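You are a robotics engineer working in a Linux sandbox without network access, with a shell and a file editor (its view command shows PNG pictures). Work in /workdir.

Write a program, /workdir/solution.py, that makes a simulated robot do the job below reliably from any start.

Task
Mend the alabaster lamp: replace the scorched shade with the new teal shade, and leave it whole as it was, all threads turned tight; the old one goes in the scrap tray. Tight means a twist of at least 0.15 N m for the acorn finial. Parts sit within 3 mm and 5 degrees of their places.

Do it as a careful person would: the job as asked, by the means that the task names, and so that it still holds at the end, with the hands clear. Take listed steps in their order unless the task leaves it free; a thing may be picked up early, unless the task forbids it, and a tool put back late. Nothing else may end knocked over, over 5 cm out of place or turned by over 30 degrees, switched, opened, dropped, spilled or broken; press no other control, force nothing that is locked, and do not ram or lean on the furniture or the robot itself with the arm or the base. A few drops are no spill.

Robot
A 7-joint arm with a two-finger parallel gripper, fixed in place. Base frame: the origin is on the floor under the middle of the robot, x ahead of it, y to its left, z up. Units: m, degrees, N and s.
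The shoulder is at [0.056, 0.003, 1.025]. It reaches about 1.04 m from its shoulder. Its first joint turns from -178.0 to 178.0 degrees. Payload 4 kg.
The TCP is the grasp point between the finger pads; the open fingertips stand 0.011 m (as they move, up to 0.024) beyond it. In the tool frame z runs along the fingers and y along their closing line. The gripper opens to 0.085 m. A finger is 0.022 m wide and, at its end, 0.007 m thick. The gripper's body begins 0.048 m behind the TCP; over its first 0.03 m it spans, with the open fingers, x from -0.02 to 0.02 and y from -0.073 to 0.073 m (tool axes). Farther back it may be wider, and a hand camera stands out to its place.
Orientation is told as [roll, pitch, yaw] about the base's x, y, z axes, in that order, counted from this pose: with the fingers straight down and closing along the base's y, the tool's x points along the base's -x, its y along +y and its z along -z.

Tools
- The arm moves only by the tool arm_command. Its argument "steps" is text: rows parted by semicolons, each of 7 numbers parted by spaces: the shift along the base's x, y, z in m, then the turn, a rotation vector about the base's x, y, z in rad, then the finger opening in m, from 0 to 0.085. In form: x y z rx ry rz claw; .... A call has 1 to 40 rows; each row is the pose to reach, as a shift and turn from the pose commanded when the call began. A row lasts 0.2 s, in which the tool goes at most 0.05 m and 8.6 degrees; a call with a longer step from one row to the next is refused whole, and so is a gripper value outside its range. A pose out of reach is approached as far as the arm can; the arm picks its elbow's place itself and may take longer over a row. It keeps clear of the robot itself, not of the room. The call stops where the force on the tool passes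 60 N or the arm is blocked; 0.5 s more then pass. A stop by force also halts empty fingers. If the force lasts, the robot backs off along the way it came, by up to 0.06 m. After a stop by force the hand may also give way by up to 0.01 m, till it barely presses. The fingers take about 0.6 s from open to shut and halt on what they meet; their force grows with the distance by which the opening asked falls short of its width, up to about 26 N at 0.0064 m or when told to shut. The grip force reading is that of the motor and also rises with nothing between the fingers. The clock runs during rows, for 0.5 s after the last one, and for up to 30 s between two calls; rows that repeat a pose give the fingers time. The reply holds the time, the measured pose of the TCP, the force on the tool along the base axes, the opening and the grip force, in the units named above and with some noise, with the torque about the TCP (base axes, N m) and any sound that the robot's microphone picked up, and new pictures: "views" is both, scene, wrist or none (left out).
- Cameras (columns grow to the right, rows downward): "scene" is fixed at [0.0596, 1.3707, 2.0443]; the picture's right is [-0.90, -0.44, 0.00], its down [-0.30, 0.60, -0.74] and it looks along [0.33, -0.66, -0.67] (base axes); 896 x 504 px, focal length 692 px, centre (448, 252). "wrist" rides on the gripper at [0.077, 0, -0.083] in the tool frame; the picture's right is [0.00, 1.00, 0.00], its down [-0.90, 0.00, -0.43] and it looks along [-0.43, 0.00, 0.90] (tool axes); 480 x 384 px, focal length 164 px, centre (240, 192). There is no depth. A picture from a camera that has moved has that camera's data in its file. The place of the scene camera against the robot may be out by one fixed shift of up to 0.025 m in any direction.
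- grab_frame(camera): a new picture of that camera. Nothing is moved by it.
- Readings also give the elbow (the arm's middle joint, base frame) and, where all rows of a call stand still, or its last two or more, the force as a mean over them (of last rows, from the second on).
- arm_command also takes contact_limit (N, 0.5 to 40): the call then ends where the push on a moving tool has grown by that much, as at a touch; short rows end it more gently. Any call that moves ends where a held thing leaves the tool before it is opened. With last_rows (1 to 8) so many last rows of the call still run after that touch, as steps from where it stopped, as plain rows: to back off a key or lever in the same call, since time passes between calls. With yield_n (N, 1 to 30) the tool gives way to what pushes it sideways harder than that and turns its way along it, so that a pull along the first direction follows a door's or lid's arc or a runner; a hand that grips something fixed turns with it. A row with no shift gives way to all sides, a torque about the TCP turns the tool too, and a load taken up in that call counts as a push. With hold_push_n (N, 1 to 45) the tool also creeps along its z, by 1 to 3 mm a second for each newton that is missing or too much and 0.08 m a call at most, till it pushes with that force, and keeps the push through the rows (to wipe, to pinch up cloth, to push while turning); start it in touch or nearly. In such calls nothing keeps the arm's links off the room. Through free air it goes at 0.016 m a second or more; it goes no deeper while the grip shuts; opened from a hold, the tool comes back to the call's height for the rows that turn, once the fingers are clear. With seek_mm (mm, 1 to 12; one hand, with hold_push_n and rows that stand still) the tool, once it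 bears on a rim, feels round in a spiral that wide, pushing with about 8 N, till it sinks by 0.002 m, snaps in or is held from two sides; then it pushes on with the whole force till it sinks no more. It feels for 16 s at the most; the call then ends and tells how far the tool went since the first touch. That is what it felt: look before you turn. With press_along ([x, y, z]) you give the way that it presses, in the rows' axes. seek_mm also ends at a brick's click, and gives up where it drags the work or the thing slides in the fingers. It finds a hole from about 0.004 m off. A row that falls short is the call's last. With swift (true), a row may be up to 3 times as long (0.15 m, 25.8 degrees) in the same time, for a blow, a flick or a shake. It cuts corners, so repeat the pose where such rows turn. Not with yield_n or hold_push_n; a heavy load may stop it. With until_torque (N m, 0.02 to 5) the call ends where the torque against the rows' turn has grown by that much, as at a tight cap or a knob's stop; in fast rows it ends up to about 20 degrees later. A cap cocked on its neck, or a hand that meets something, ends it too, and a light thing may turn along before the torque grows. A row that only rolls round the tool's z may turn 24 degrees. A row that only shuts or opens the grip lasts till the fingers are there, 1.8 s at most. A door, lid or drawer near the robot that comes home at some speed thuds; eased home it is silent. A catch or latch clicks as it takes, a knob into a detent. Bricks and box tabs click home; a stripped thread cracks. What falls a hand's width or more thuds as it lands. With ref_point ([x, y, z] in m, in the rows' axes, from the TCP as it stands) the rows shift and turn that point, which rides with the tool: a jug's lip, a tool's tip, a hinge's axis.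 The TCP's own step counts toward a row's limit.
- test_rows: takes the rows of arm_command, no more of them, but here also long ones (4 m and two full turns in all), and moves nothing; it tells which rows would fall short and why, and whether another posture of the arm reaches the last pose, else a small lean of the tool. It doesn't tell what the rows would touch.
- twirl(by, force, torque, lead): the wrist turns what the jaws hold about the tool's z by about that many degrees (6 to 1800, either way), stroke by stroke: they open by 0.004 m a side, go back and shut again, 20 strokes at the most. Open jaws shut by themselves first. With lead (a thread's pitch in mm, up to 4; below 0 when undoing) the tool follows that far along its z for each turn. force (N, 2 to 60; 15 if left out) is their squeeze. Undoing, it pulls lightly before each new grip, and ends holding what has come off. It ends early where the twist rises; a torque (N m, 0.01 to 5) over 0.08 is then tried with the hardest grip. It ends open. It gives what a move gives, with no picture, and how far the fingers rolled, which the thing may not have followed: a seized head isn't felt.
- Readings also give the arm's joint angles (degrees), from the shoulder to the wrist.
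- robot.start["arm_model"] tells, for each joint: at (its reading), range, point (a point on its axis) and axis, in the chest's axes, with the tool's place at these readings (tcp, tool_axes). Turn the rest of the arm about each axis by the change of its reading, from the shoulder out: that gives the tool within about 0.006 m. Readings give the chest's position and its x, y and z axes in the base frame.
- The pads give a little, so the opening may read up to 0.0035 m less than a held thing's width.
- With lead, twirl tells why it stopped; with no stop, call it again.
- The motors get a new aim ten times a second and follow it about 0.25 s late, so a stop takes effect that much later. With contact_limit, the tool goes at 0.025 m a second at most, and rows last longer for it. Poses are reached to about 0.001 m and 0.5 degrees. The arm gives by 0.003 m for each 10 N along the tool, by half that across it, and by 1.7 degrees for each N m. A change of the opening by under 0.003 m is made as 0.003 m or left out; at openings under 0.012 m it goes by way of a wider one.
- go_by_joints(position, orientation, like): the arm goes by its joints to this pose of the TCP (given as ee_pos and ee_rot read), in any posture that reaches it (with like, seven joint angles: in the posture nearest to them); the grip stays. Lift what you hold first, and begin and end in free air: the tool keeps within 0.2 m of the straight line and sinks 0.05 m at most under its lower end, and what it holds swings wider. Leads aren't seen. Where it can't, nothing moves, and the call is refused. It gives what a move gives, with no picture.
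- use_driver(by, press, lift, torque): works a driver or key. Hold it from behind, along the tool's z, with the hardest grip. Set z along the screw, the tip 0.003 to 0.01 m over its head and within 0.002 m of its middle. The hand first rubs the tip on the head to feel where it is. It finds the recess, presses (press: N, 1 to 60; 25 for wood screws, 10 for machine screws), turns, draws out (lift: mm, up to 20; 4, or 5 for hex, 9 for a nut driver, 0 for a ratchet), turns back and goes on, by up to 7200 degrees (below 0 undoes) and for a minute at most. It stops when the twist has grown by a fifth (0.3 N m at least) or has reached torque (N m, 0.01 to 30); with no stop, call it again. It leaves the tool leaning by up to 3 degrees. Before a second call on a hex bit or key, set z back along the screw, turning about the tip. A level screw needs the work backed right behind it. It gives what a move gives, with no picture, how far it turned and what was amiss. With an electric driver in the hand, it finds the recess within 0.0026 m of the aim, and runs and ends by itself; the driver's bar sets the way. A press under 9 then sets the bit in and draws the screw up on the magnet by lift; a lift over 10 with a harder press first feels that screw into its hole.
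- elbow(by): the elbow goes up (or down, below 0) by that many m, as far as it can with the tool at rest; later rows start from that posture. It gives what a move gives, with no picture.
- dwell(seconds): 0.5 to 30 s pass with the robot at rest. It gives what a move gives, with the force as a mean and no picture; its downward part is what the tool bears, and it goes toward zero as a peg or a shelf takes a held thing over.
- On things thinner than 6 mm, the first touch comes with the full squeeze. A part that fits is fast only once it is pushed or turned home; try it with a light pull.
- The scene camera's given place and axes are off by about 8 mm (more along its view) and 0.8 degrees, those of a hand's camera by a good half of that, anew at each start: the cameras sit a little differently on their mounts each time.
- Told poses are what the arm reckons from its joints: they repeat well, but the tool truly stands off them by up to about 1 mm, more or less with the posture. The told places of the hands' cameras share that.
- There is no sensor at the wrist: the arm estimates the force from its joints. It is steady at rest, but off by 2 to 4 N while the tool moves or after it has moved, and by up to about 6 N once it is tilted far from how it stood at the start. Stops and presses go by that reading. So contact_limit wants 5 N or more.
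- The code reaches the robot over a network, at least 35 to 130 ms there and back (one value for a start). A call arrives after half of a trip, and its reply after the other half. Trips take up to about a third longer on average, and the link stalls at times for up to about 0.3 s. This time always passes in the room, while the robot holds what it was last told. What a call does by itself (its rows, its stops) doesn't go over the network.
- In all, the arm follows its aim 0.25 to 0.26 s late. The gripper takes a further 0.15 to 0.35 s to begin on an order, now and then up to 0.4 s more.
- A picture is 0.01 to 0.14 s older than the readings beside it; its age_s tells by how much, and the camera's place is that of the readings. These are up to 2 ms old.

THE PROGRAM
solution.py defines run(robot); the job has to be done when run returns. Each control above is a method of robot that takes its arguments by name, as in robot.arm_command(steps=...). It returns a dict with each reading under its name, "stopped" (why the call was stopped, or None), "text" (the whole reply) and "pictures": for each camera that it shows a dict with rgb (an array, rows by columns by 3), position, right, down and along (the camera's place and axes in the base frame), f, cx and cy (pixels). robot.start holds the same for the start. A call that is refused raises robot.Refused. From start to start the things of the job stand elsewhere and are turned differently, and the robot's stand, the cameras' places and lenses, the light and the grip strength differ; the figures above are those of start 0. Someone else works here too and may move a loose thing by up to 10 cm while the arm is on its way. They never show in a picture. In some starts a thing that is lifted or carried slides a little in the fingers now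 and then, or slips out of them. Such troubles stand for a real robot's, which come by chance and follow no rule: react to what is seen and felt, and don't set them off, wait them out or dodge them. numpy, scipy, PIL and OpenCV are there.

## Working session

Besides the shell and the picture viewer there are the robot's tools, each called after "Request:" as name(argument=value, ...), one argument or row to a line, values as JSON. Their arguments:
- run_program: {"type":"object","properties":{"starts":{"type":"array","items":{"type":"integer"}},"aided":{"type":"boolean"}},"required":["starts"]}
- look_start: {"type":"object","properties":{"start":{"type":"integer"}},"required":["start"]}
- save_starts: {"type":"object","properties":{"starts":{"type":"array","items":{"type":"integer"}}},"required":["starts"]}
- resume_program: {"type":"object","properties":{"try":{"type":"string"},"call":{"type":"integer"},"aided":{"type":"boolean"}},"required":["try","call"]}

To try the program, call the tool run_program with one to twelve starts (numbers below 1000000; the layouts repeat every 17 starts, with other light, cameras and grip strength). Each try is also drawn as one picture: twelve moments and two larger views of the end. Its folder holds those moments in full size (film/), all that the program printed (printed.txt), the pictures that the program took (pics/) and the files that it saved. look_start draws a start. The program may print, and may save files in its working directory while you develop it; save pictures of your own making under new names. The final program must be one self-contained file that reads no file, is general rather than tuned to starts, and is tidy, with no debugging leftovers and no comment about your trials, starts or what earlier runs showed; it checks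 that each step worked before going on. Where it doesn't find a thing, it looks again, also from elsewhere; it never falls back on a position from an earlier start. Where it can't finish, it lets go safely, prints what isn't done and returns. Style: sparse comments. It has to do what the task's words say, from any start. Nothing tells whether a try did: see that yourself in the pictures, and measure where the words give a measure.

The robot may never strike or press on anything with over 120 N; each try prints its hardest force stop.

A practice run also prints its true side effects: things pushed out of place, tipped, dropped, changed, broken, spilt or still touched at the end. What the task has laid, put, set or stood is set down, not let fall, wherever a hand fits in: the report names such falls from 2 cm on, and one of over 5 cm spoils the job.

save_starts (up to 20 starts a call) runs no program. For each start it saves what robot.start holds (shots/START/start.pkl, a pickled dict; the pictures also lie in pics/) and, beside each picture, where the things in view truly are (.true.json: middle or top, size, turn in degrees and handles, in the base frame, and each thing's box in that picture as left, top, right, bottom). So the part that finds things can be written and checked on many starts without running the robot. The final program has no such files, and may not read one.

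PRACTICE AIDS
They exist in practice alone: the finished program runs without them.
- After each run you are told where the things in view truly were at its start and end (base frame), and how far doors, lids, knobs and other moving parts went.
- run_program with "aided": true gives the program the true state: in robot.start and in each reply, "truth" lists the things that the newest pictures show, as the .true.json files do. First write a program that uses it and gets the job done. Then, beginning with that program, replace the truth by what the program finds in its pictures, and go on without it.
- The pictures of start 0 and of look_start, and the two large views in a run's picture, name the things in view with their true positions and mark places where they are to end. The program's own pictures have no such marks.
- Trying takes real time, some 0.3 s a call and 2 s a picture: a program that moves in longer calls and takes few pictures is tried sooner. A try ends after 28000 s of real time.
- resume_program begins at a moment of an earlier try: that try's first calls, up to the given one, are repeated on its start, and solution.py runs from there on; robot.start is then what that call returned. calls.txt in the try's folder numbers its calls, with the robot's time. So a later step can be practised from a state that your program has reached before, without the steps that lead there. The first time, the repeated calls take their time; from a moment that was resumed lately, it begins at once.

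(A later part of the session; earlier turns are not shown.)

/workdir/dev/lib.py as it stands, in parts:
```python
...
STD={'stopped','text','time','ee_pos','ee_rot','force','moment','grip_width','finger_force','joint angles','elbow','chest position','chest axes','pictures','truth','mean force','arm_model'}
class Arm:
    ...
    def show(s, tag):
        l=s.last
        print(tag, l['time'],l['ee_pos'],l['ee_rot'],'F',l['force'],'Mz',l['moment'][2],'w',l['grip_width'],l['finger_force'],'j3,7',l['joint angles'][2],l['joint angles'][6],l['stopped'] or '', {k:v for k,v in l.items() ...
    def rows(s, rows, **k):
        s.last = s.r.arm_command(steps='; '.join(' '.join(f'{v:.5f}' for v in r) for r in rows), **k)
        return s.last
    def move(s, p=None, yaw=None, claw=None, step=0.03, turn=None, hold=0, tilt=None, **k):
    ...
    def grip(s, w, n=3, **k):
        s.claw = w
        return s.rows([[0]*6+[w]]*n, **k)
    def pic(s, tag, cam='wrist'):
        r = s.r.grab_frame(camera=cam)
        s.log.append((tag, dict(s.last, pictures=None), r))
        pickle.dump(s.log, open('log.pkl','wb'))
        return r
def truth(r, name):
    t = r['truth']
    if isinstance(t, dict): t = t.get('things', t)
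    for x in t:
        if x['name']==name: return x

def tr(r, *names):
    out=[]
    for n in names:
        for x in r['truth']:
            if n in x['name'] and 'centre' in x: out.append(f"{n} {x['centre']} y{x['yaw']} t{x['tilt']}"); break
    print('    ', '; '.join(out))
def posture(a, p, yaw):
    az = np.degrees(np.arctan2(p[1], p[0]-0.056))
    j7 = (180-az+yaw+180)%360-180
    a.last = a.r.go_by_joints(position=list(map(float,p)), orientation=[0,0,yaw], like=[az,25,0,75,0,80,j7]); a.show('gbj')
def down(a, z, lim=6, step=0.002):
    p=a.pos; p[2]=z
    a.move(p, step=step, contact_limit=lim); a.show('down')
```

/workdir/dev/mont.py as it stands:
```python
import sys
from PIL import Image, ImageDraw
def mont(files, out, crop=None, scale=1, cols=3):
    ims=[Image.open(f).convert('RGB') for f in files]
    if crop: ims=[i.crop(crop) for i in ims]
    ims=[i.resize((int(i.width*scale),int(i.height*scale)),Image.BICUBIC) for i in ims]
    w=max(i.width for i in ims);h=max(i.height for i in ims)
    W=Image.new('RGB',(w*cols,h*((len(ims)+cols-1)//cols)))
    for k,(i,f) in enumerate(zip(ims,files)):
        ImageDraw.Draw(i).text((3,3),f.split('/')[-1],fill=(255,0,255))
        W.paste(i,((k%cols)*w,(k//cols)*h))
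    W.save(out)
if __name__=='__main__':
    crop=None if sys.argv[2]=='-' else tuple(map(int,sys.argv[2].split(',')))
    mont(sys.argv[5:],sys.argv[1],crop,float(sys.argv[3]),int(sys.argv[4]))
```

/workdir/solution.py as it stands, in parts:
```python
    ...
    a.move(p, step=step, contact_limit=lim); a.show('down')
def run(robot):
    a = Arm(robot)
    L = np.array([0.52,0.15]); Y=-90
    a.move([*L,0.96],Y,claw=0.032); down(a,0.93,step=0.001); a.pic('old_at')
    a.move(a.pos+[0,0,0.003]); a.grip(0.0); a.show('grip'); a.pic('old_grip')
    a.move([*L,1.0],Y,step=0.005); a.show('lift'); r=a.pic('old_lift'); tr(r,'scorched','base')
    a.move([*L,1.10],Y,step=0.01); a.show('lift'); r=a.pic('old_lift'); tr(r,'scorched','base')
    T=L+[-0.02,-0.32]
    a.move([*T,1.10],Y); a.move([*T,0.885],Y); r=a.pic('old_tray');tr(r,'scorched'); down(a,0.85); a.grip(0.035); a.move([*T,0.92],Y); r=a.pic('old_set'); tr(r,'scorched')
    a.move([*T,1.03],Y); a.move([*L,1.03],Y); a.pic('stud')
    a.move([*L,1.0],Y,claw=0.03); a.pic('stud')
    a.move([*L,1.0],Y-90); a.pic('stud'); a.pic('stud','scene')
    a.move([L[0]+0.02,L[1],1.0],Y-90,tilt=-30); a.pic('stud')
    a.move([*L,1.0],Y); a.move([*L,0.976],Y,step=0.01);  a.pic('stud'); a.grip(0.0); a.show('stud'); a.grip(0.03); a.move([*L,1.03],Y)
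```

View /workdir/pics/a.png

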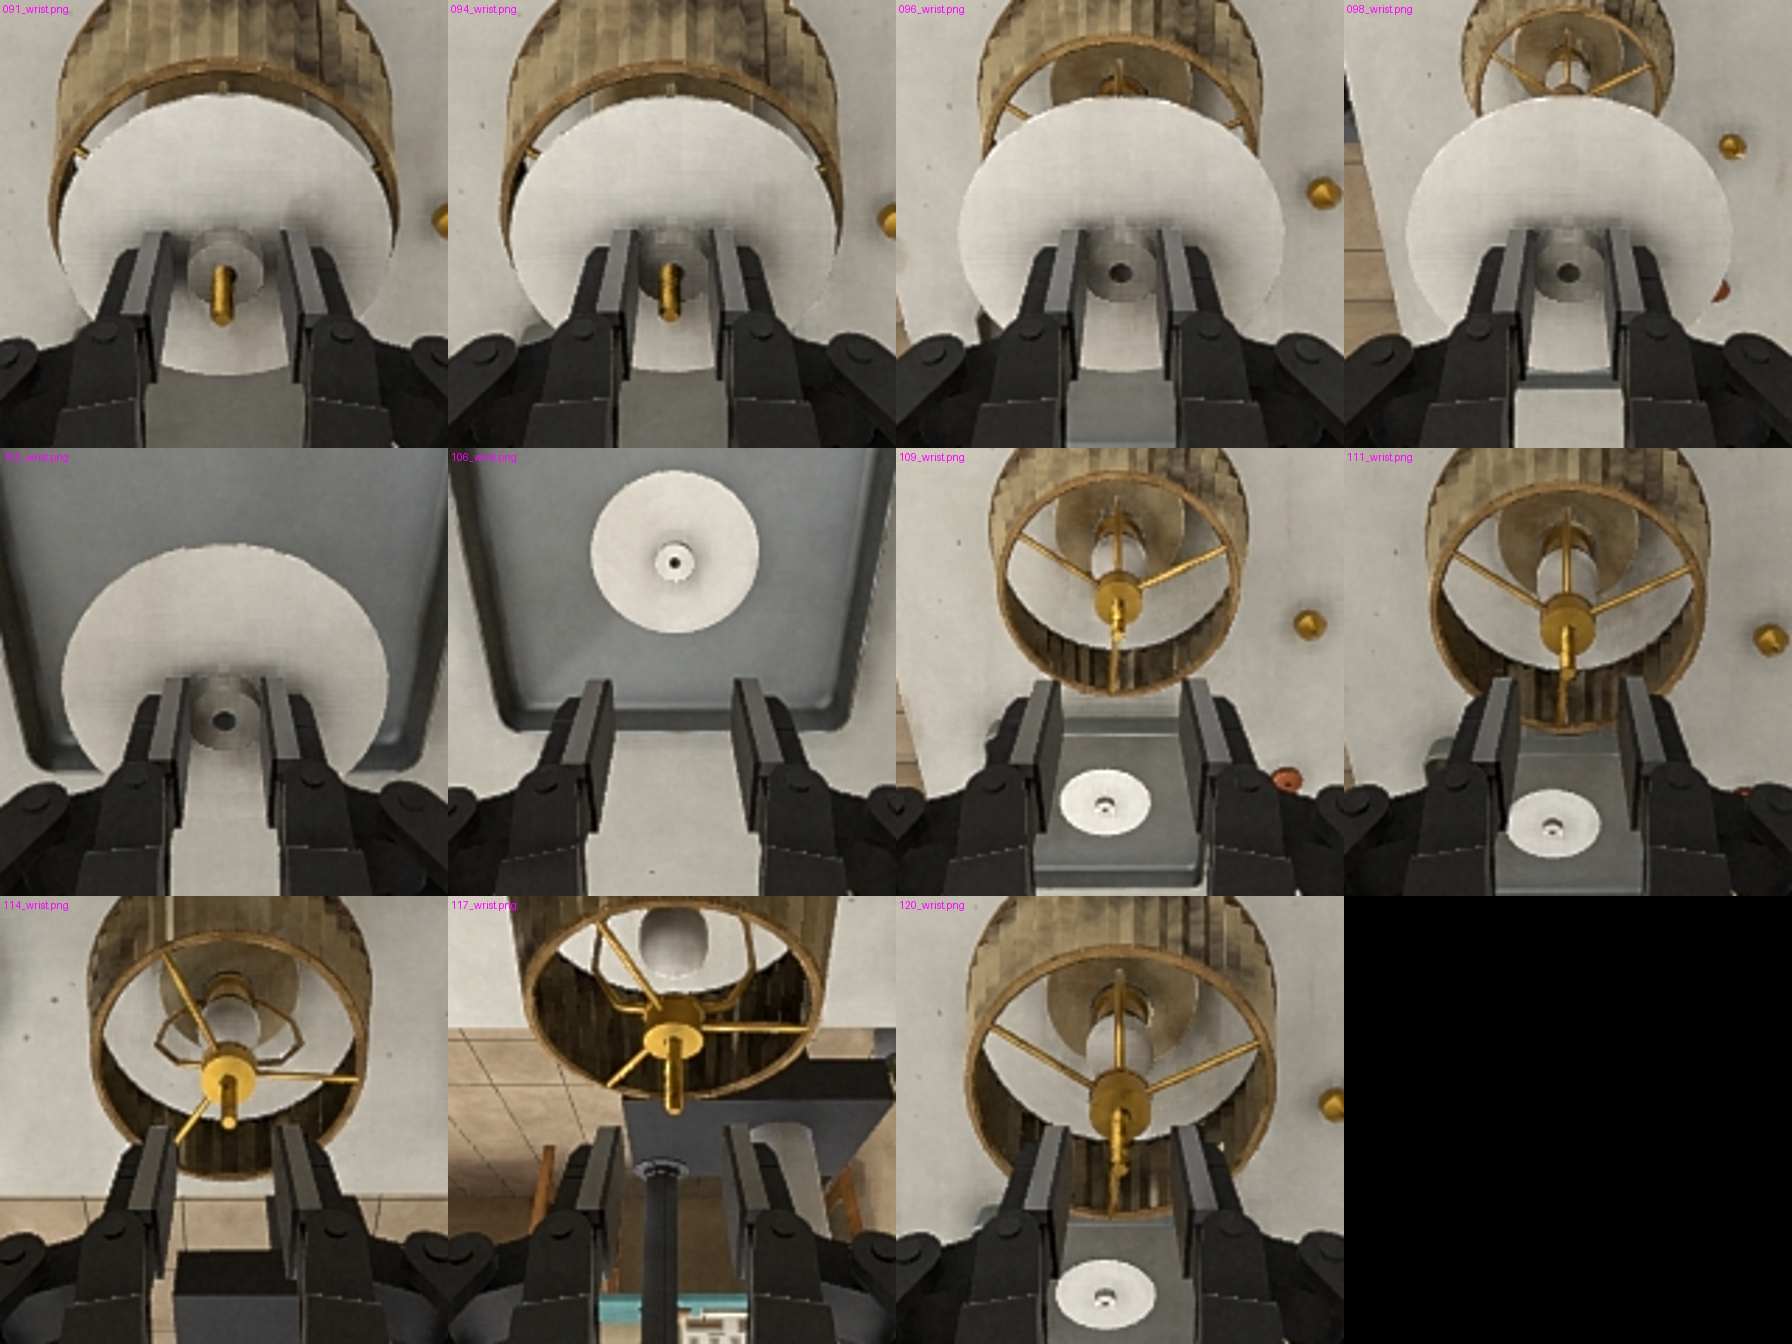

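```bash
cd /workdir; tail -2 runs/005_start9/calls.txt; python3 - <<'EOF'
s=open('dev/lib.py').read()
s=s.replace("l['stopped'] or '', {k:v for k,v in l.items() if k not in STD} or '')","(l['stopped'] or '')[:70], {k:v for k,v in l.items() if k not in STD and not k.startswith(('joints allow','stopped'))} or '')")
open('dev/lib.py','w').write(s)
t=open('solution.py').read()
open('solution.py','w').write(s+t[t.index('def run('):])
EOF
```

```text
86 338.6 s grab_frame
87 338.8 s grab_frame
```

Request:
resume_program(
  try="005_start9",
  call=87,
  aided=true,
)

```text
start 9: the program ran to its end; ended at 379 s after 33 calls; force stops 0; side effects: none; picture: runs/007_start9/film.png
truly, at the start (base frame, m): new teal shade middle [0.531, 0.414, 0.792], turned -149.0 degrees; diffuser disc middle [0.52, 0.15, 0.936], turned -90.0 degrees; copper rosette middle [0.52, 0.15, 0.947], turned -90.0 degrees; acorn finial middle [0.52, 0.15, 0.967], turned -90.0 degrees; scorched shade middle [0.52, 0.151, 0.878], turned -90.0 degrees; scrap tray top [0.5, -0.17, 0.743], turned -90.0 degrees; pygmy bulb middle [0.52, 0.15, 0.859], turned -90.0 degrees; alabaster lamp base middle [0.52, 0.15, 0.85], turned -90.0 degrees
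truly, at the end (base frame, m): new teal shade middle [0.531, 0.414, 0.792], turned -149.0 degrees; diffuser disc middle [0.501, -0.17, 0.75], turned -89.0 degrees; copper rosette middle [0.709, -0.154, 0.745], turned -91.0 degrees; acorn finial middle [0.69, 0.051, 0.755], turned -45.0 degrees; scorched shade middle [0.52, 0.151, 0.878], turned -90.0 degrees; scrap tray top [0.5, -0.17, 0.743], turned -90.0 degrees; pygmy bulb middle [0.52, 0.15, 0.859], turned -90.0 degrees; alabaster lamp base middle [0.52, 0.15, 0.85], turned -90.0 degrees; scrap tray middle [0.5, -0.17, 0.755], turned -90.0 degrees
down 339.2 [0.5207, 0.1495, 0.9564] [-0.3, -0.2, -90.2] F [-0.3, 1.8, 2.9] Mz -0.08 w 0.0319 0.0 j3,7 -9.4 67.7 stopped in row 8: the force on the tool changed by as much as was aske 
grip 341.7 [0.5205, 0.1497, 0.9585] [-0.4, -0.2, -90.2] F [-0.8, 2.1, 1.1] Mz -0.04 w 0.0203 43.8 j3,7 -9.4 67.7  
lift 344.2 [0.5199, 0.1499, 1.0013] [0.2, 0.0, -90.1] F [-1.2, 0.4, -1.2] Mz -0.08 w 0.0203 44.3 j3,7 -9.8 68.0  
     scorched [0.52, 0.151, 0.878] y-90.0 t0; base [0.52, 0.15, 0.85] y-90.0 t0
lift 346.9 [0.5196, 0.1498, 1.0994] [0.2, 0.0, -90.1] F [0.1, 0.3, 0.2] Mz 0.0 w 0.0203 43.4 j3,7 -10.2 68.7  
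     scorched [0.52, 0.151, 0.878] y-90.0 t0; base [0.52, 0.15, 0.85] y-90.0 t0
     scorched [0.52, 0.151, 0.878] y-90.0 t0
down 356.3 [0.4999, -0.17, 0.8499] [0.0, -0.2, -89.6] F [0.2, 0.0, 1.0] Mz 0.05 w 0.0203 44.1 j3,7 -2.3 109.8  
     scorched [0.52, 0.151, 0.878] y-90.0 t0
stud 375.9 [0.5198, 0.1496, 0.9758] [-0.3, 0.1, -90.1] F [-2.7, 0.4, 0.3] Mz -0.05 w 0.0055 42.6 j3,7 -32.8 57.6
```

```bash
cd /workdir; R=$(ls -d runs/* | tail -1); echo $R;  python3 dev/mont.py pics/a.png 160,130,320,290 2.8 4 $(ls $R/pics/*wrist.png | tail -11)
```

```text
runs/007_start9
```

View /workdir/pics/a.png

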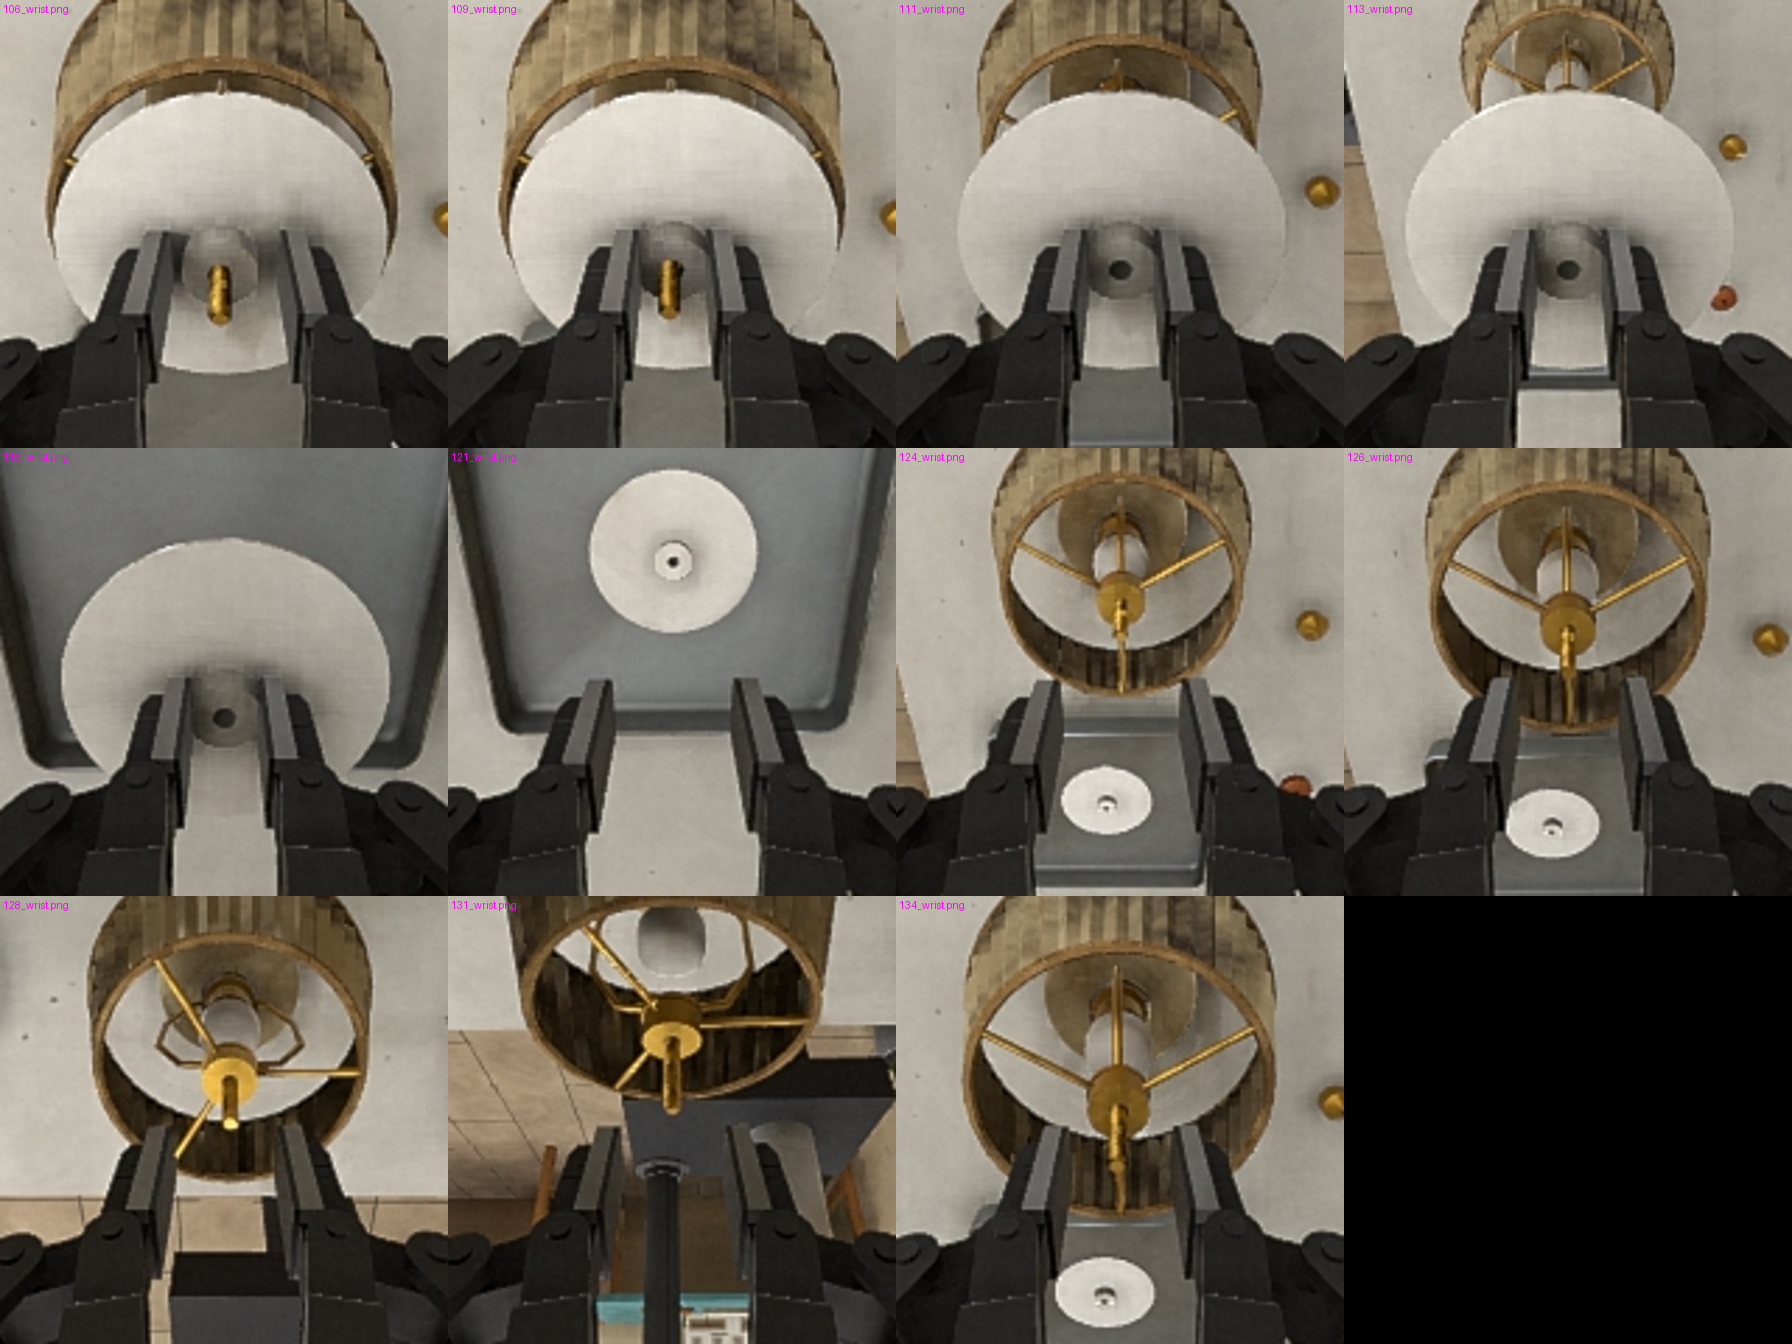

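```bash
cd /workdir; paste <(cut -c1-30 runs/005_start9/calls.txt) <(cut -c1-30 runs/007_start9/calls.txt) | sed -n '10,87p' | awk 'NR%3==0'; ls runs/007_start9/pics | head -80 | grep png | tr '\n' ' '
```

```text
12 232.2 s twirl	12 232.2 s twirl
15 234.2 s grab_frame	15 234.2 s grab_frame
18 242.4 s arm_command	18 242.4 s arm_command
21 247.8 s arm_command	21 247.8 s arm_command
24 250.5 s arm_command	24 250.5 s arm_command
27 252.8 s arm_command	27 252.8 s arm_command
30 258.9 s dwell	30 258.9 s dwell
33 262.7 s arm_command	33 262.7 s arm_command
36 268.8 s dwell	36 268.8 s dwell
39 272.7 s arm_command	39 272.7 s arm_command
42 278.8 s dwell	42 278.8 s dwell
45 284.4 s arm_command	45 284.4 s arm_command
48 285.3 s grab_frame	48 285.3 s grab_frame
51 288.7 s arm_command	51 288.7 s arm_command
54 291.3 s grab_frame	54 291.3 s grab_frame
57 296.9 s arm_command	57 296.9 s arm_command
60 302.0 s arm_command	60 302.0 s arm_command
63 306.7 s arm_command	63 306.7 s arm_command
66 307.7 s grab_frame	66 307.7 s grab_frame
69 310.8 s arm_command	69 310.8 s arm_command
72 313.9 s grab_frame	72 313.9 s grab_frame
75 325.6 s arm_command	75 322.5 s arm_command
78 330.6 s arm_command	78 328.1 s arm_command
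81 331.9 s grab_frame	81 329.4 s grab_frame
84 337.7 s grab_frame	84 334.6 s grab_frame
87 338.8 s grab_frame	87 335.6 s grab_frame
103_scene.png 106_wrist.png 109_wrist.png 111_wrist.png 113_wrist.png 116_wrist.png 121_wrist.png 124_wrist.png 126_wrist.png 128_wrist.png 129_scene.png 131_wrist.png 134_wrist.png 
```

View /workdir/runs/007_start9/film.png

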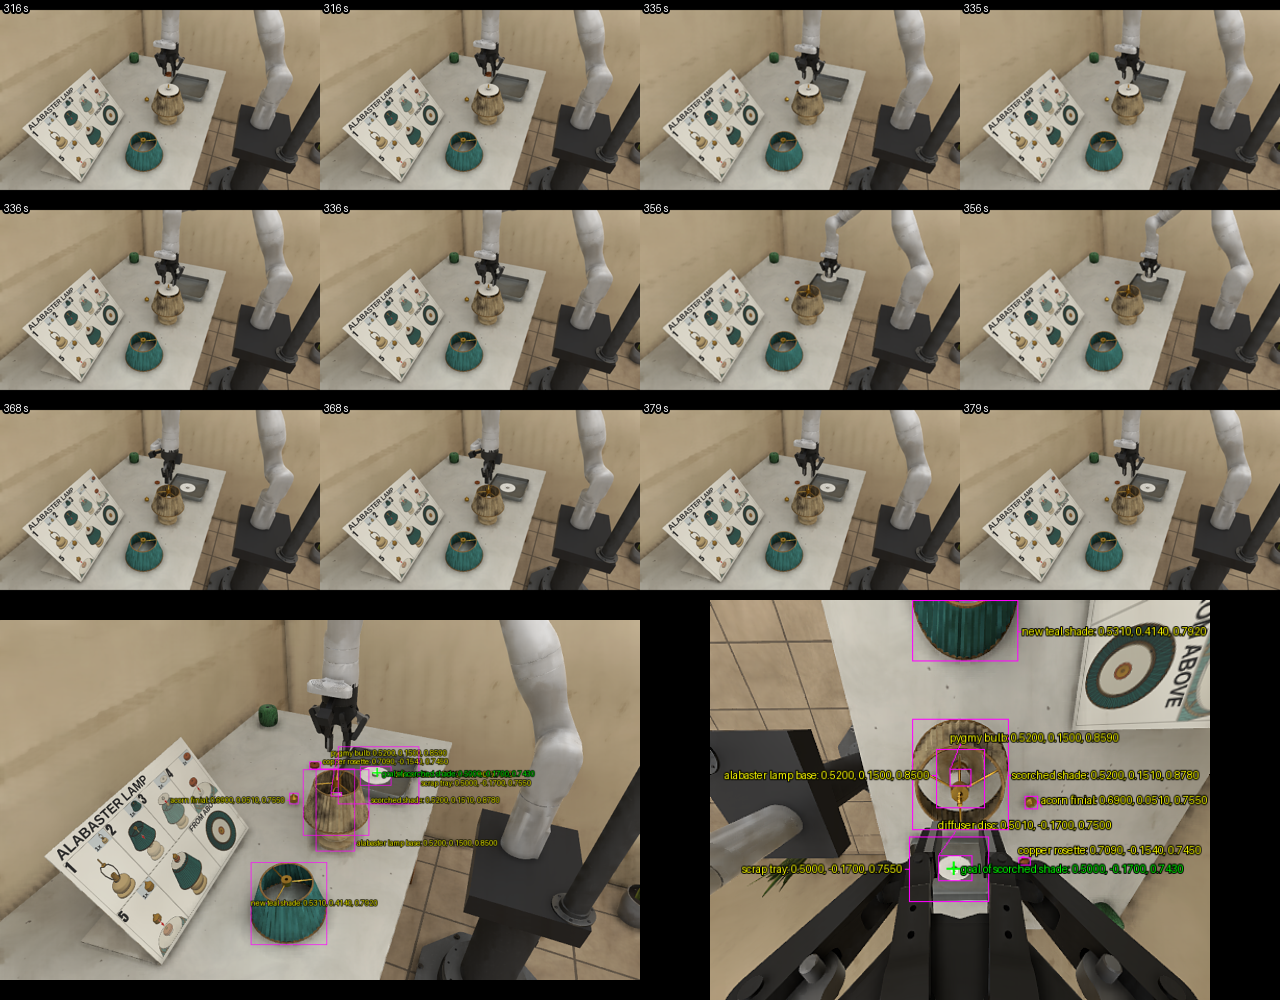

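```bash
cd /workdir; cat dev/lib.py > solution.py; cat >> solution.py <<'EOF'
def run(robot):
    a = Arm(robot); a.claw=0.0
    L = np.array([0.52,0.15]); Y=-90
    a.move(a.pos+[0,0,0.03], step=0.01)
    posture(a,[*L,1.02],Y); r=a.pic('fin_over'); tr(r,'finial')
    a.move([*L,0.99],Y,step=0.01); down(a,0.97,step=0.001); r=a.pic('fin_on'); tr(r,'finial','base')
    for i in range(6):
        a.last = robot.twirl(by=720, lead=1, torque=0.2); a.show('twirl'); r=a.pic('t'); tr(r,'finial','rosette','disc','scorched','base')
        if a.last['stopped']: break
    print(a.last['stopped'])
EOF
```

```text
(no output)
```

Request:
resume_program(
  try="004_start9",
  call=13,
  aided=true,
)

```text
start 9: the program ran to its end; ended at 430 s after 14 calls; force stops 0; side effects: none; picture: runs/008_start9/film.png
truly, at the start (base frame, m): new teal shade middle [0.531, 0.414, 0.792], turned -149.0 degrees; diffuser disc middle [0.52, 0.15, 0.936], turned -90.0 degrees; copper rosette middle [0.52, 0.15, 0.947], turned -90.0 degrees; acorn finial middle [0.52, 0.15, 0.967], turned -90.0 degrees; scorched shade middle [0.52, 0.151, 0.878], turned -90.0 degrees; scrap tray top [0.5, -0.17, 0.743], turned -90.0 degrees; pygmy bulb middle [0.52, 0.15, 0.859], turned -90.0 degrees; alabaster lamp base middle [0.52, 0.15, 0.85], turned -90.0 degrees
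truly, at the end (base frame, m): new teal shade middle [0.531, 0.414, 0.792], turned -149.0 degrees; diffuser disc middle [0.521, 0.15, 0.936], turned -90.0 degrees; copper rosette middle [0.522, 0.15, 0.947], turned -91.0 degrees; acorn finial middle [0.521, 0.15, 0.967], turned -56.0 degrees; scorched shade middle [0.521, 0.151, 0.878], turned -90.0 degrees; scrap tray top [0.5, -0.17, 0.743], turned -90.0 degrees; pygmy bulb middle [0.521, 0.15, 0.859], turned -90.0 degrees; alabaster lamp base middle [0.521, 0.15, 0.85], turned -90.0 degrees; scrap tray middle [0.5, -0.17, 0.755], turned -90.0 degrees; leaflet middle [0.822, 0.431, 0.873], turned -83.0 degrees
gbj 239.6 [0.5195, 0.1503, 1.0195] [-0.1, 0.1, -89.9] F [-1.6, 1.2, -0.5] Mz 0.04 w 0.0249 43.7 j3,7 -4.7 70.5  
     finial [0.52, 0.151, 1.01] y-45.0 t1
down 243.3 [0.5211, 0.1501, 0.9823] [-0.1, 0.1, -89.8] F [0.9, -0.5, -0.4] Mz -0.06 w 0.0249 43.8 j3,7 -4.9 70.4 stopped in row 9: the force on the tool changed by as much as was aske 
     finial [0.521, 0.151, 0.973] y-45.0 t0; base [0.521, 0.151, 0.85] y-90.0 t0
twirl 293.9 [0.5212, 0.1499, 0.9821] [0.2, 0.4, 89.8] F [-1.1, 2.2, -0.4] Mz -0.06 w 0.0384 0.2 j3,7 34.3 -93.9  {'fingers rolled': 720.0, 'strokes': 5}
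     finial [0.521, 0.15, 0.971] y-45.0 t0; rosette [0.522, 0.15, 0.947] y-91.0 t0; disc [0.521, 0.15, 0.936] y-90.0 t0; scorched [0.521, 0.151, 0.878] y-90.0 t0; base [0.521, 0.15, 0.85] y-90.0 t0
twirl 355.5 [0.5214, 0.1493, 0.9811] [0.8, 0.2, 89.5] F [-1.0, -0.3, 0.8] Mz -0.14 w 0.0384 0.0 j3,7 35.0 -93.4  {'fingers rolled': 720.0, 'strokes': 6}
     finial [0.521, 0.15, 0.969] y-45.0 t0; rosette [0.522, 0.149, 0.947] y-91.0 t0; disc [0.521, 0.15, 0.936] y-90.0 t0; scorched [0.521, 0.151, 0.878] y-90.0 t0; base [0.521, 0.15, 0.85] y-90.0 t0
twirl 417.3 [0.5213, 0.1501, 0.9807] [1.0, 0.4, 89.5] F [-0.3, 0.1, 0.1] Mz -0.06 w 0.0384 0.0 j3,7 35.0 -93.5  {'fingers rolled': 720.0, 'strokes': 6}
     finial [0.521, 0.15, 0.967] y-45.0 t0; rosette [0.522, 0.15, 0.947] y-91.0 t0; disc [0.521, 0.15, 0.936] y-90.0 t0; scorched [0.521, 0.151, 0.878] y-90.0 t0; base [0.521, 0.15, 0.85] y-90.0 t0
twirl 429.4 [0.5214, 0.1503, 0.9808] [0.7, 0.6, 79.7] F [0.1, -0.8, 0.2] Mz -0.02 w 0.0384 0.1 j3,7 37.2 -102.4 the twist at the wrist rose to the torque asked for {'fingers rolled': 2.0, 'strokes': 2}
     finial [0.521, 0.15, 0.967] y-56.0 t0; rosette [0.522, 0.15, 0.947] y-91.0 t0; disc [0.521, 0.15, 0.936] y-90.0 t0; scorched [0.521, 0.151, 0.878] y-90.0 t0; base [0.521, 0.15, 0.85] y-90.0 t0
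the twist at the wrist rose to the torque asked for
```

```bash
cd /workdir; tail -1 runs/008_start9/calls.txt; cat dev/lib.py > solution.py; cat >> solution.py <<'EOF'
def run(robot):
    a = Arm(robot)
    a.grip(0.0); a.show('grip')
    def step(d):
        a.rows([[0,0,0,0,0,np.radians(d),0]]*3); r=robot.grab_frame(camera='scene')
        print(d, a.last['ee_rot'][2], a.last['moment'][2], a.last['force'], 'fin',truth(r,'acorn finial')['yaw'], truth(r,'acorn finial')['centre'], 'base', [x['yaw'] for x in r['truth'] if 'bulb' in x['name'] or 'base' in x['name'] or 'scorched' in x['name']], [k for k in a.last if 'sound' in k or 'hear' in k], a.last['stopped'])
    for i in range(7): step(3)
    for i in range(18): step(-3)
    for i in range(6): step(3)
EOF
```

```text
27 429.4 s grab_frame
```

Request:
resume_program(
  try="008_start9",
  call=27,
  aided=true,
)

```text
start 9: the program ran to its end; ended at 472 s after 63 calls; force stops 0; side effects: mend finial is still touched; picture: runs/009_start9/film.png
truly, at the start (base frame, m): new teal shade middle [0.531, 0.414, 0.792], turned -149.0 degrees; diffuser disc middle [0.52, 0.15, 0.936], turned -90.0 degrees; copper rosette middle [0.52, 0.15, 0.947], turned -90.0 degrees; acorn finial middle [0.52, 0.15, 0.967], turned -90.0 degrees; scorched shade middle [0.52, 0.151, 0.878], turned -90.0 degrees; scrap tray top [0.5, -0.17, 0.743], turned -90.0 degrees; pygmy bulb middle [0.52, 0.15, 0.859], turned -90.0 degrees; alabaster lamp base middle [0.52, 0.15, 0.85], turned -90.0 degrees
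truly, at the end (base frame, m): new teal shade middle [0.531, 0.414, 0.792], turned -149.0 degrees; diffuser disc middle [0.521, 0.148, 0.936], turned -93.0 degrees; copper rosette middle [0.522, 0.147, 0.947], turned -94.0 degrees; acorn finial middle [0.522, 0.148, 0.967], turned -72.0 degrees; scorched shade middle [0.522, 0.149, 0.878], turned -93.0 degrees; scrap tray top [0.5, -0.17, 0.743], turned -90.0 degrees; pygmy bulb middle [0.522, 0.148, 0.859], turned -92.0 degrees; alabaster lamp base middle [0.522, 0.148, 0.85], turned -92.0 degrees; scrap tray middle [0.5, -0.17, 0.755], turned -90.0 degrees; leaflet middle [0.822, 0.431, 0.873], turned -83.0 degrees
0.521, 0.15, 0.967] base [-90.0, -90.0, -90.0] [] None
3 100.5 -0.16 [-1.8, -0.6, -0.3] fin -35.0 [0.521, 0.15, 0.967] base [-90.0, -90.0, -90.0] [] None
-3 97.9 -0.06 [-1.1, 0.3, -1.0] fin -37.0 [0.521, 0.15, 0.967] base [-90.0, -90.0, -90.0] [] None
-3 94.6 -0.04 [-1.4, -0.1, -0.5] fin -41.0 [0.521, 0.15, 0.967] base [-90.0, -90.0, -90.0] [] None
-3 91.7 0.12 [-1.6, -0.2, -0.4] fin -44.0 [0.521, 0.15, 0.967] base [-90.0, -90.0, -90.0] [] None
-3 88.9 0.1 [-1.1, -0.1, -0.8] fin -46.0 [0.521, 0.15, 0.967] base [-90.0, -90.0, -90.0] [] None
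-3 86.0 0.17 [-0.8, 0.5, -1.1] fin -49.0 [0.521, 0.15, 0.967] base [-90.0, -90.0, -90.0] [] None
-3 82.9 0.22 [-1.4, 0.4, -0.1] fin -52.0 [0.521, 0.15, 0.967] base [-90.0, -90.0, -90.0] [] None
-3 80.2 0.33 [-0.7, 0.3, -0.3] fin -55.0 [0.521, 0.15, 0.967] base [-90.0, -90.0, -90.0] [] None
-3 77.1 0.09 [-1.2, 0.7, -0.4] fin -58.0 [0.521, 0.15, 0.967] base [-90.0, -90.0, -90.0] [] None
-3 74.0 0.23 [-1.0, 0.5, 0.2] fin -61.0 [0.521, 0.15, 0.967] base [-90.0, -90.0, -90.0] [] None
-3 71.2 0.26 [-0.5, 0.5, -0.3] fin -63.0 [0.521, 0.15, 0.967] base [-90.0, -90.0, -90.0] [] None
-3 68.2 0.1 [-1.1, 0.1, -0.6] fin -66.0 [0.521, 0.15, 0.967] base [-90.0, -90.0, -90.0] [] None
-3 65.4 0.28 [-0.8, 0.1, -0.4] fin -68.0 [0.521, 0.15, 0.967] base [-90.0, -90.0, -90.0] [] None
-3 62.1 0.13 [-1.6, 0.3, -0.6] fin -71.0 [0.521, 0.15, 0.967] base [-92.0, -92.0, -92.0] [] None
-3 59.2 0.31 [-1.5, 0.5, 0.0] fin -74.0 [0.521, 0.15, 0.967] base [-95.0, -94.0, -94.0] [] None
-3 56.3 0.22 [-1.4, 0.6, 0.0] fin -77.0 [0.521, 0.15, 0.967] base [-97.0, -97.0, -97.0] [] None
-3 53.0 0.18 [0.3, 0.2, -0.2] fin -80.0 [0.522, 0.15, 0.967] base [-100.0, -100.0, -100.0] [] None
-3 50.1 0.03 [1.2, -1.7, -1.2] fin -83.0 [0.521, 0.149, 0.967] base [-103.0, -103.0, -103.0] [] None
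-3 46.9 0.07 [-2.2, 1.1, -1.0] fin -86.0 [0.52, 0.151, 0.967] base [-106.0, -106.0, -106.0] [] None
3 49.3 -0.21 [-4.0, 0.0, 0.2] fin -85.0 [0.52, 0.15, 0.967] base [-104.0, -104.0, -104.0] [] None
3 52.2 -0.27 [-2.5, -2.2, 0.9] fin -83.0 [0.521, 0.149, 0.967] base [-103.0, -102.0, -102.0] [] None
3 55.4 -0.24 [-0.3, 1.5, -0.2] fin -80.0 [0.521, 0.15, 0.967] base [-100.0, -100.0, -100.0] [] None
3 58.5 -0.27 [-4.4, 1.5, -0.1] fin -77.0 [0.52, 0.15, 0.967] base [-98.0, -97.0, -97.0] [] None
3 61.4 -0.28 [-4.5, -1.2, -0.3] fin -75.0 [0.52, 0.148, 0.967] base [-95.0, -95.0, -95.0] [] None
3 64.0 -0.2 [-1.9, -1.5, -0.1] fin -72.0 [0.522, 0.148, 0.967] base [-93.0, -92.0, -92.0] [] None
```

```bash
cd /workdir; R=$(ls -d runs/* | tail -1); echo $R; head -14 $R/printed.txt
```

```text
runs/009_start9
grip 431.5 [0.5213, 0.1504, 0.9807] [0.7, 0.6, 79.7] F [0.0, -0.5, 0.4] Mz -0.03 w 0.0253 44.1 j3,7 37.2 -102.4  
3 82.3 -0.28 [-0.3, -0.6, 0.5] fin -53.0 [0.521, 0.15, 0.967] base [-90.0, -90.0, -90.0] [] None
3 85.4 -0.17 [-1.5, -0.1, 0.1] fin -50.0 [0.521, 0.15, 0.967] base [-90.0, -90.0, -90.0] [] None
3 88.4 -0.13 [-1.7, -1.5, 0.0] fin -47.0 [0.521, 0.15, 0.967] base [-90.0, -90.0, -90.0] [] None
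3 91.4 -0.24 [-2.0, 0.2, 0.0] fin -44.0 [0.521, 0.15, 0.967] base [-90.0, -90.0, -90.0] [] None
3 94.6 -0.13 [-1.3, 0.3, -0.4] fin -41.0 [0.521, 0.15, 0.967] base [-90.0, -90.0, -90.0] [] None
3 97.5 -0.14 [-1.1, 0.0, -0.8] fin -38.0 [0.521, 0.15, 0.967] base [-90.0, -90.0, -90.0] [] None
3 100.5 -0.16 [-1.8, -0.6, -0.3] fin -35.0 [0.521, 0.15, 0.967] base [-90.0, -90.0, -90.0] [] None
-3 97.9 -0.06 [-1.1, 0.3, -1.0] fin -37.0 [0.521, 0.15, 0.967] base [-90.0, -90.0, -90.0] [] None
-3 94.6 -0.04 [-1.4, -0.1, -0.5] fin -41.0 [0.521, 0.15, 0.967] base [-90.0, -90.0, -90.0] [] None
-3 91.7 0.12 [-1.6, -0.2, -0.4] fin -44.0 [0.521, 0.15, 0.967] base [-90.0, -90.0, -90.0] [] None
-3 88.9 0.1 [-1.1, -0.1, -0.8] fin -46.0 [0.521, 0.15, 0.967] base [-90.0, -90.0, -90.0] [] None
-3 86.0 0.17 [-0.8, 0.5, -1.1] fin -49.0 [0.521, 0.15, 0.967] base [-90.0, -90.0, -90.0] [] None
-3 82.9 0.22 [-1.4, 0.4, -0.1] fin -52.0 [0.521, 0.15, 0.967] base [-90.0, -90.0, -90.0] [] None
```

```bash
cd /workdir; cat dev/lib.py > solution.py; cat >> solution.py <<'EOF'
def run(robot):
    a = Arm(robot)
    a.grip(0.0); y0=a.last['ee_rot'][2]; D=[]
    def sweep(tag,d,n):
        for i in range(n):
            a.rows([[0,0,0,0,0,np.radians(d),a.claw]]); D.append((tag,d,a.last['ee_rot'][2]-y0,a.last['moment'][2]))
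    for k in range(5):
        sweep('thread',2.5,18 if k==0 else 22); sweep('thread',-2.5,22)
    tr(robot.grab_frame(camera='wrist'),'finial','base')
    sweep('on',-2.5,3)
    for k in range(3):
        sweep('slip',-2.5,12); tr(robot.grab_frame(camera='wrist'),'finial','base'); sweep('slip',2.5,10); tr(robot.grab_frame(camera='wrist'),'finial','base')
    a.last=robot.dwell(seconds=1); a.show('rest')
    a.move(a.pos+[0,0,0.015],step=0.002); a.last=robot.dwell(seconds=1); a.show('lifted'); tr(robot.grab_frame(camera='wrist'),'finial','base')
    a.move(a.pos+[0,0,0.004],step=0.002);a.move(a.pos-[0,0,0.004],step=0.002); a.last=robot.dwell(seconds=1); a.show('lifted')
    down(a,0.97); a.grip(0.045)
    for k in range(3):
        sweep('free',2.5,12); sweep('free',-2.5,12)
    for tag in ('slip','free'):
        for d in (2.5,-2.5):
            m=np.array([x[3] for x in D if x[0]==tag and x[1]==d]); print(tag,d,m.mean().round(3),m.std().round(3))
    for d in (2.5,-2.5):
        X=np.array([x[2:] for x in D if x[0]=='thread' and x[1]==d])
        print(d,[(b,float(X[(X[:,0]>=b)&(X[:,0]<b+5),1].mean().round(2))) for b in range(-10,45,5)])
EOF
```

```text
(no output)
```

Request:
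resume_program(
  try="008_start9",
  call=27,
  aided=true,
)

```text
start 9: the program ran to its end; ended at 730 s after 374 calls; force stops 0; side effects: none; picture: runs/010_start9/film.png
truly, at the start (base frame, m): new teal shade middle [0.531, 0.414, 0.792], turned -149.0 degrees; diffuser disc middle [0.52, 0.15, 0.936], turned -90.0 degrees; copper rosette middle [0.52, 0.15, 0.947], turned -90.0 degrees; acorn finial middle [0.52, 0.15, 0.967], turned -90.0 degrees; scorched shade middle [0.52, 0.151, 0.878], turned -90.0 degrees; scrap tray top [0.5, -0.17, 0.743], turned -90.0 degrees; pygmy bulb middle [0.52, 0.15, 0.859], turned -90.0 degrees; alabaster lamp base middle [0.52, 0.15, 0.85], turned -90.0 degrees
truly, at the end (base frame, m): new teal shade middle [0.531, 0.414, 0.792], turned -149.0 degrees; diffuser disc middle [0.52, 0.151, 0.936], turned -114.0 degrees; copper rosette middle [0.521, 0.151, 0.947], turned -115.0 degrees; acorn finial middle [0.521, 0.152, 0.967], turned -89.0 degrees; scorched shade middle [0.521, 0.152, 0.878], turned -113.0 degrees; scrap tray top [0.5, -0.17, 0.743], turned -90.0 degrees; pygmy bulb middle [0.521, 0.152, 0.859], turned -113.0 degrees; alabaster lamp base middle [0.521, 0.152, 0.85], turned -113.0 degrees; scrap tray middle [0.5, -0.17, 0.755], turned -90.0 degrees; leaflet middle [0.822, 0.431, 0.873], turned -83.0 degrees
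     finial [0.522, 0.15, 0.967] y-64.0 t0; base [0.522, 0.15, 0.85] y-89.0 t0
     finial [0.521, 0.15, 0.967] y-100.0 t0; base [0.521, 0.15, 0.85] y-120.0 t0
     finial [0.522, 0.149, 0.967] y-79.0 t0; base [0.522, 0.149, 0.85] y-100.0 t0
     finial [0.519, 0.151, 0.967] y-106.0 t0; base [0.519, 0.15, 0.85] y-126.0 t0
     finial [0.519, 0.151, 0.967] y-84.0 t0; base [0.519, 0.151, 0.85] y-109.0 t0
     finial [0.521, 0.15, 0.967] y-111.0 t0; base [0.521, 0.15, 0.85] y-135.0 t0
     finial [0.52, 0.151, 0.967] y-89.0 t0; base [0.52, 0.151, 0.85] y-113.0 t0
rest 660.6 [0.5201, 0.1503, 0.9801] [0.8, 0.7, 47.0] F [-3.4, -0.8, -0.1] Mz -0.12 w 0.0253 43.6 j3,7 43.9 -131.6  
lifted 664.4 [0.5214, 0.1508, 0.9952] [0.8, 0.7, 47.0] F [-1.1, -1.4, -16.0] Mz 0.02 w 0.0253 44.2 j3,7 44.1 -132.1  
     finial [0.521, 0.151, 0.982] y-89.0 t0; base [0.521, 0.151, 0.865] y-113.0 t0
lifted 668.5 [0.5218, 0.1506, 0.9959] [0.8, 0.8, 47.0] F [-1.4, -0.2, -15.0] Mz -0.09 w 0.0253 43.5 j3,7 44.1 -132.2  
down 671.2 [0.5216, 0.1511, 0.9803] [0.7, 0.7, 47.0] F [0.0, 0.5, -12.1] Mz 0.03 w 0.0253 43.6 j3,7 43.7 -131.7 stopped in row 11: the force on the tool changed by as much as was ask 
slip 2.5 -0.249 0.131
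slip -2.5 0.112 0.099
free 2.5 -0.071 0.078
free -2.5 -0.08 0.058
2.5 [(-10, -0.39), (-5, -0.42), (0, -0.27), (5, -0.24), (10, -0.22), (15, -0.16), (20, -0.1), (25, -0.15), (30, -0.15), (35, -0.11), (40, -0.1)]
-2.5 [(-10, 0.32), (-5, 0.26), (0, 0.13), (5, 0.08), (10, 0.02), (15, -0.01), (20, -0.01), (25, -0.02), (30, -0.04), (35, -0.05), (40, -0.09)]
```

```bash
cd /workdir; tail -1 runs/007_start9/calls.txt; cat dev/lib.py > solution.py; cat >> solution.py <<'EOF'
def run(robot):
    a = Arm(robot)
    r=a.pic('s'); tr(r,'scorched','disc','rosette','finial','base')
    L = np.array([0.52,0.15]); Y=-90
    posture(a,[*L,1.03],Y)
    a.move([*L,0.96],Y,claw=0.032); down(a,0.93,step=0.001); r=a.pic('old_at'); tr(r,'scorched')
    a.move([*L,0.9475],step=0.002); a.grip(0.0); a.show('grip'); a.pic('old_grip')
    a.move([*L,1.0],Y,step=0.005); a.show('lift'); r=a.pic('old_lift'); tr(r,'scorched','base')
    for off in (0.0005,0.001,-0.001,0.0015,-0.0015,0.002,-0.003):
        a.move([L[0]+off,L[1],1.02],Y); a.move([L[0]+off,L[1],0.992],Y,step=0.005); down(a,0.975,step=0.001,lim=5); print(off); r=robot.grab_frame(camera='wrist'); tr(r,'scorched','base')
        a.move(a.pos*[1,1,0]+[0,0,1.0],step=0.005)
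    a.move([*L,1.10],Y,step=0.01); a.show('lift'); r=a.pic('old_lift'); tr(r,'scorched','base')
    T=L+[-0.02,0.32]
    a.move([0.62,0.0,1.10],Y); a.pic('hold'); a.move([0.72,0.22,0.9],Y) if 0 else None
    a.move([0.50,-0.17,1.10],Y); a.move([0.5,-0.17,0.89],Y); r=a.pic('old_tray');tr(r,'scorched'); down(a,0.85); a.grip(0.035); a.move([0.5,-0.17,0.92],Y); r=a.pic('old_set'); tr(r,'scorched')
    a.move([0.5,-0.17,1.03],Y); a.move([*L,1.03],Y); a.pic('stud')
    a.move([*L,1.0],Y,claw=0.03); a.pic('stud')
    a.move([*L,1.0],Y-90); a.pic('stud'); a.pic('stud','scene')
    a.move([L[0]+0.02,L[1],1.0],Y-90,tilt=-30); a.pic('stud')
    a.move([*L,1.03],Y)
EOF
```

```text
120 378.7 s arm_command
```

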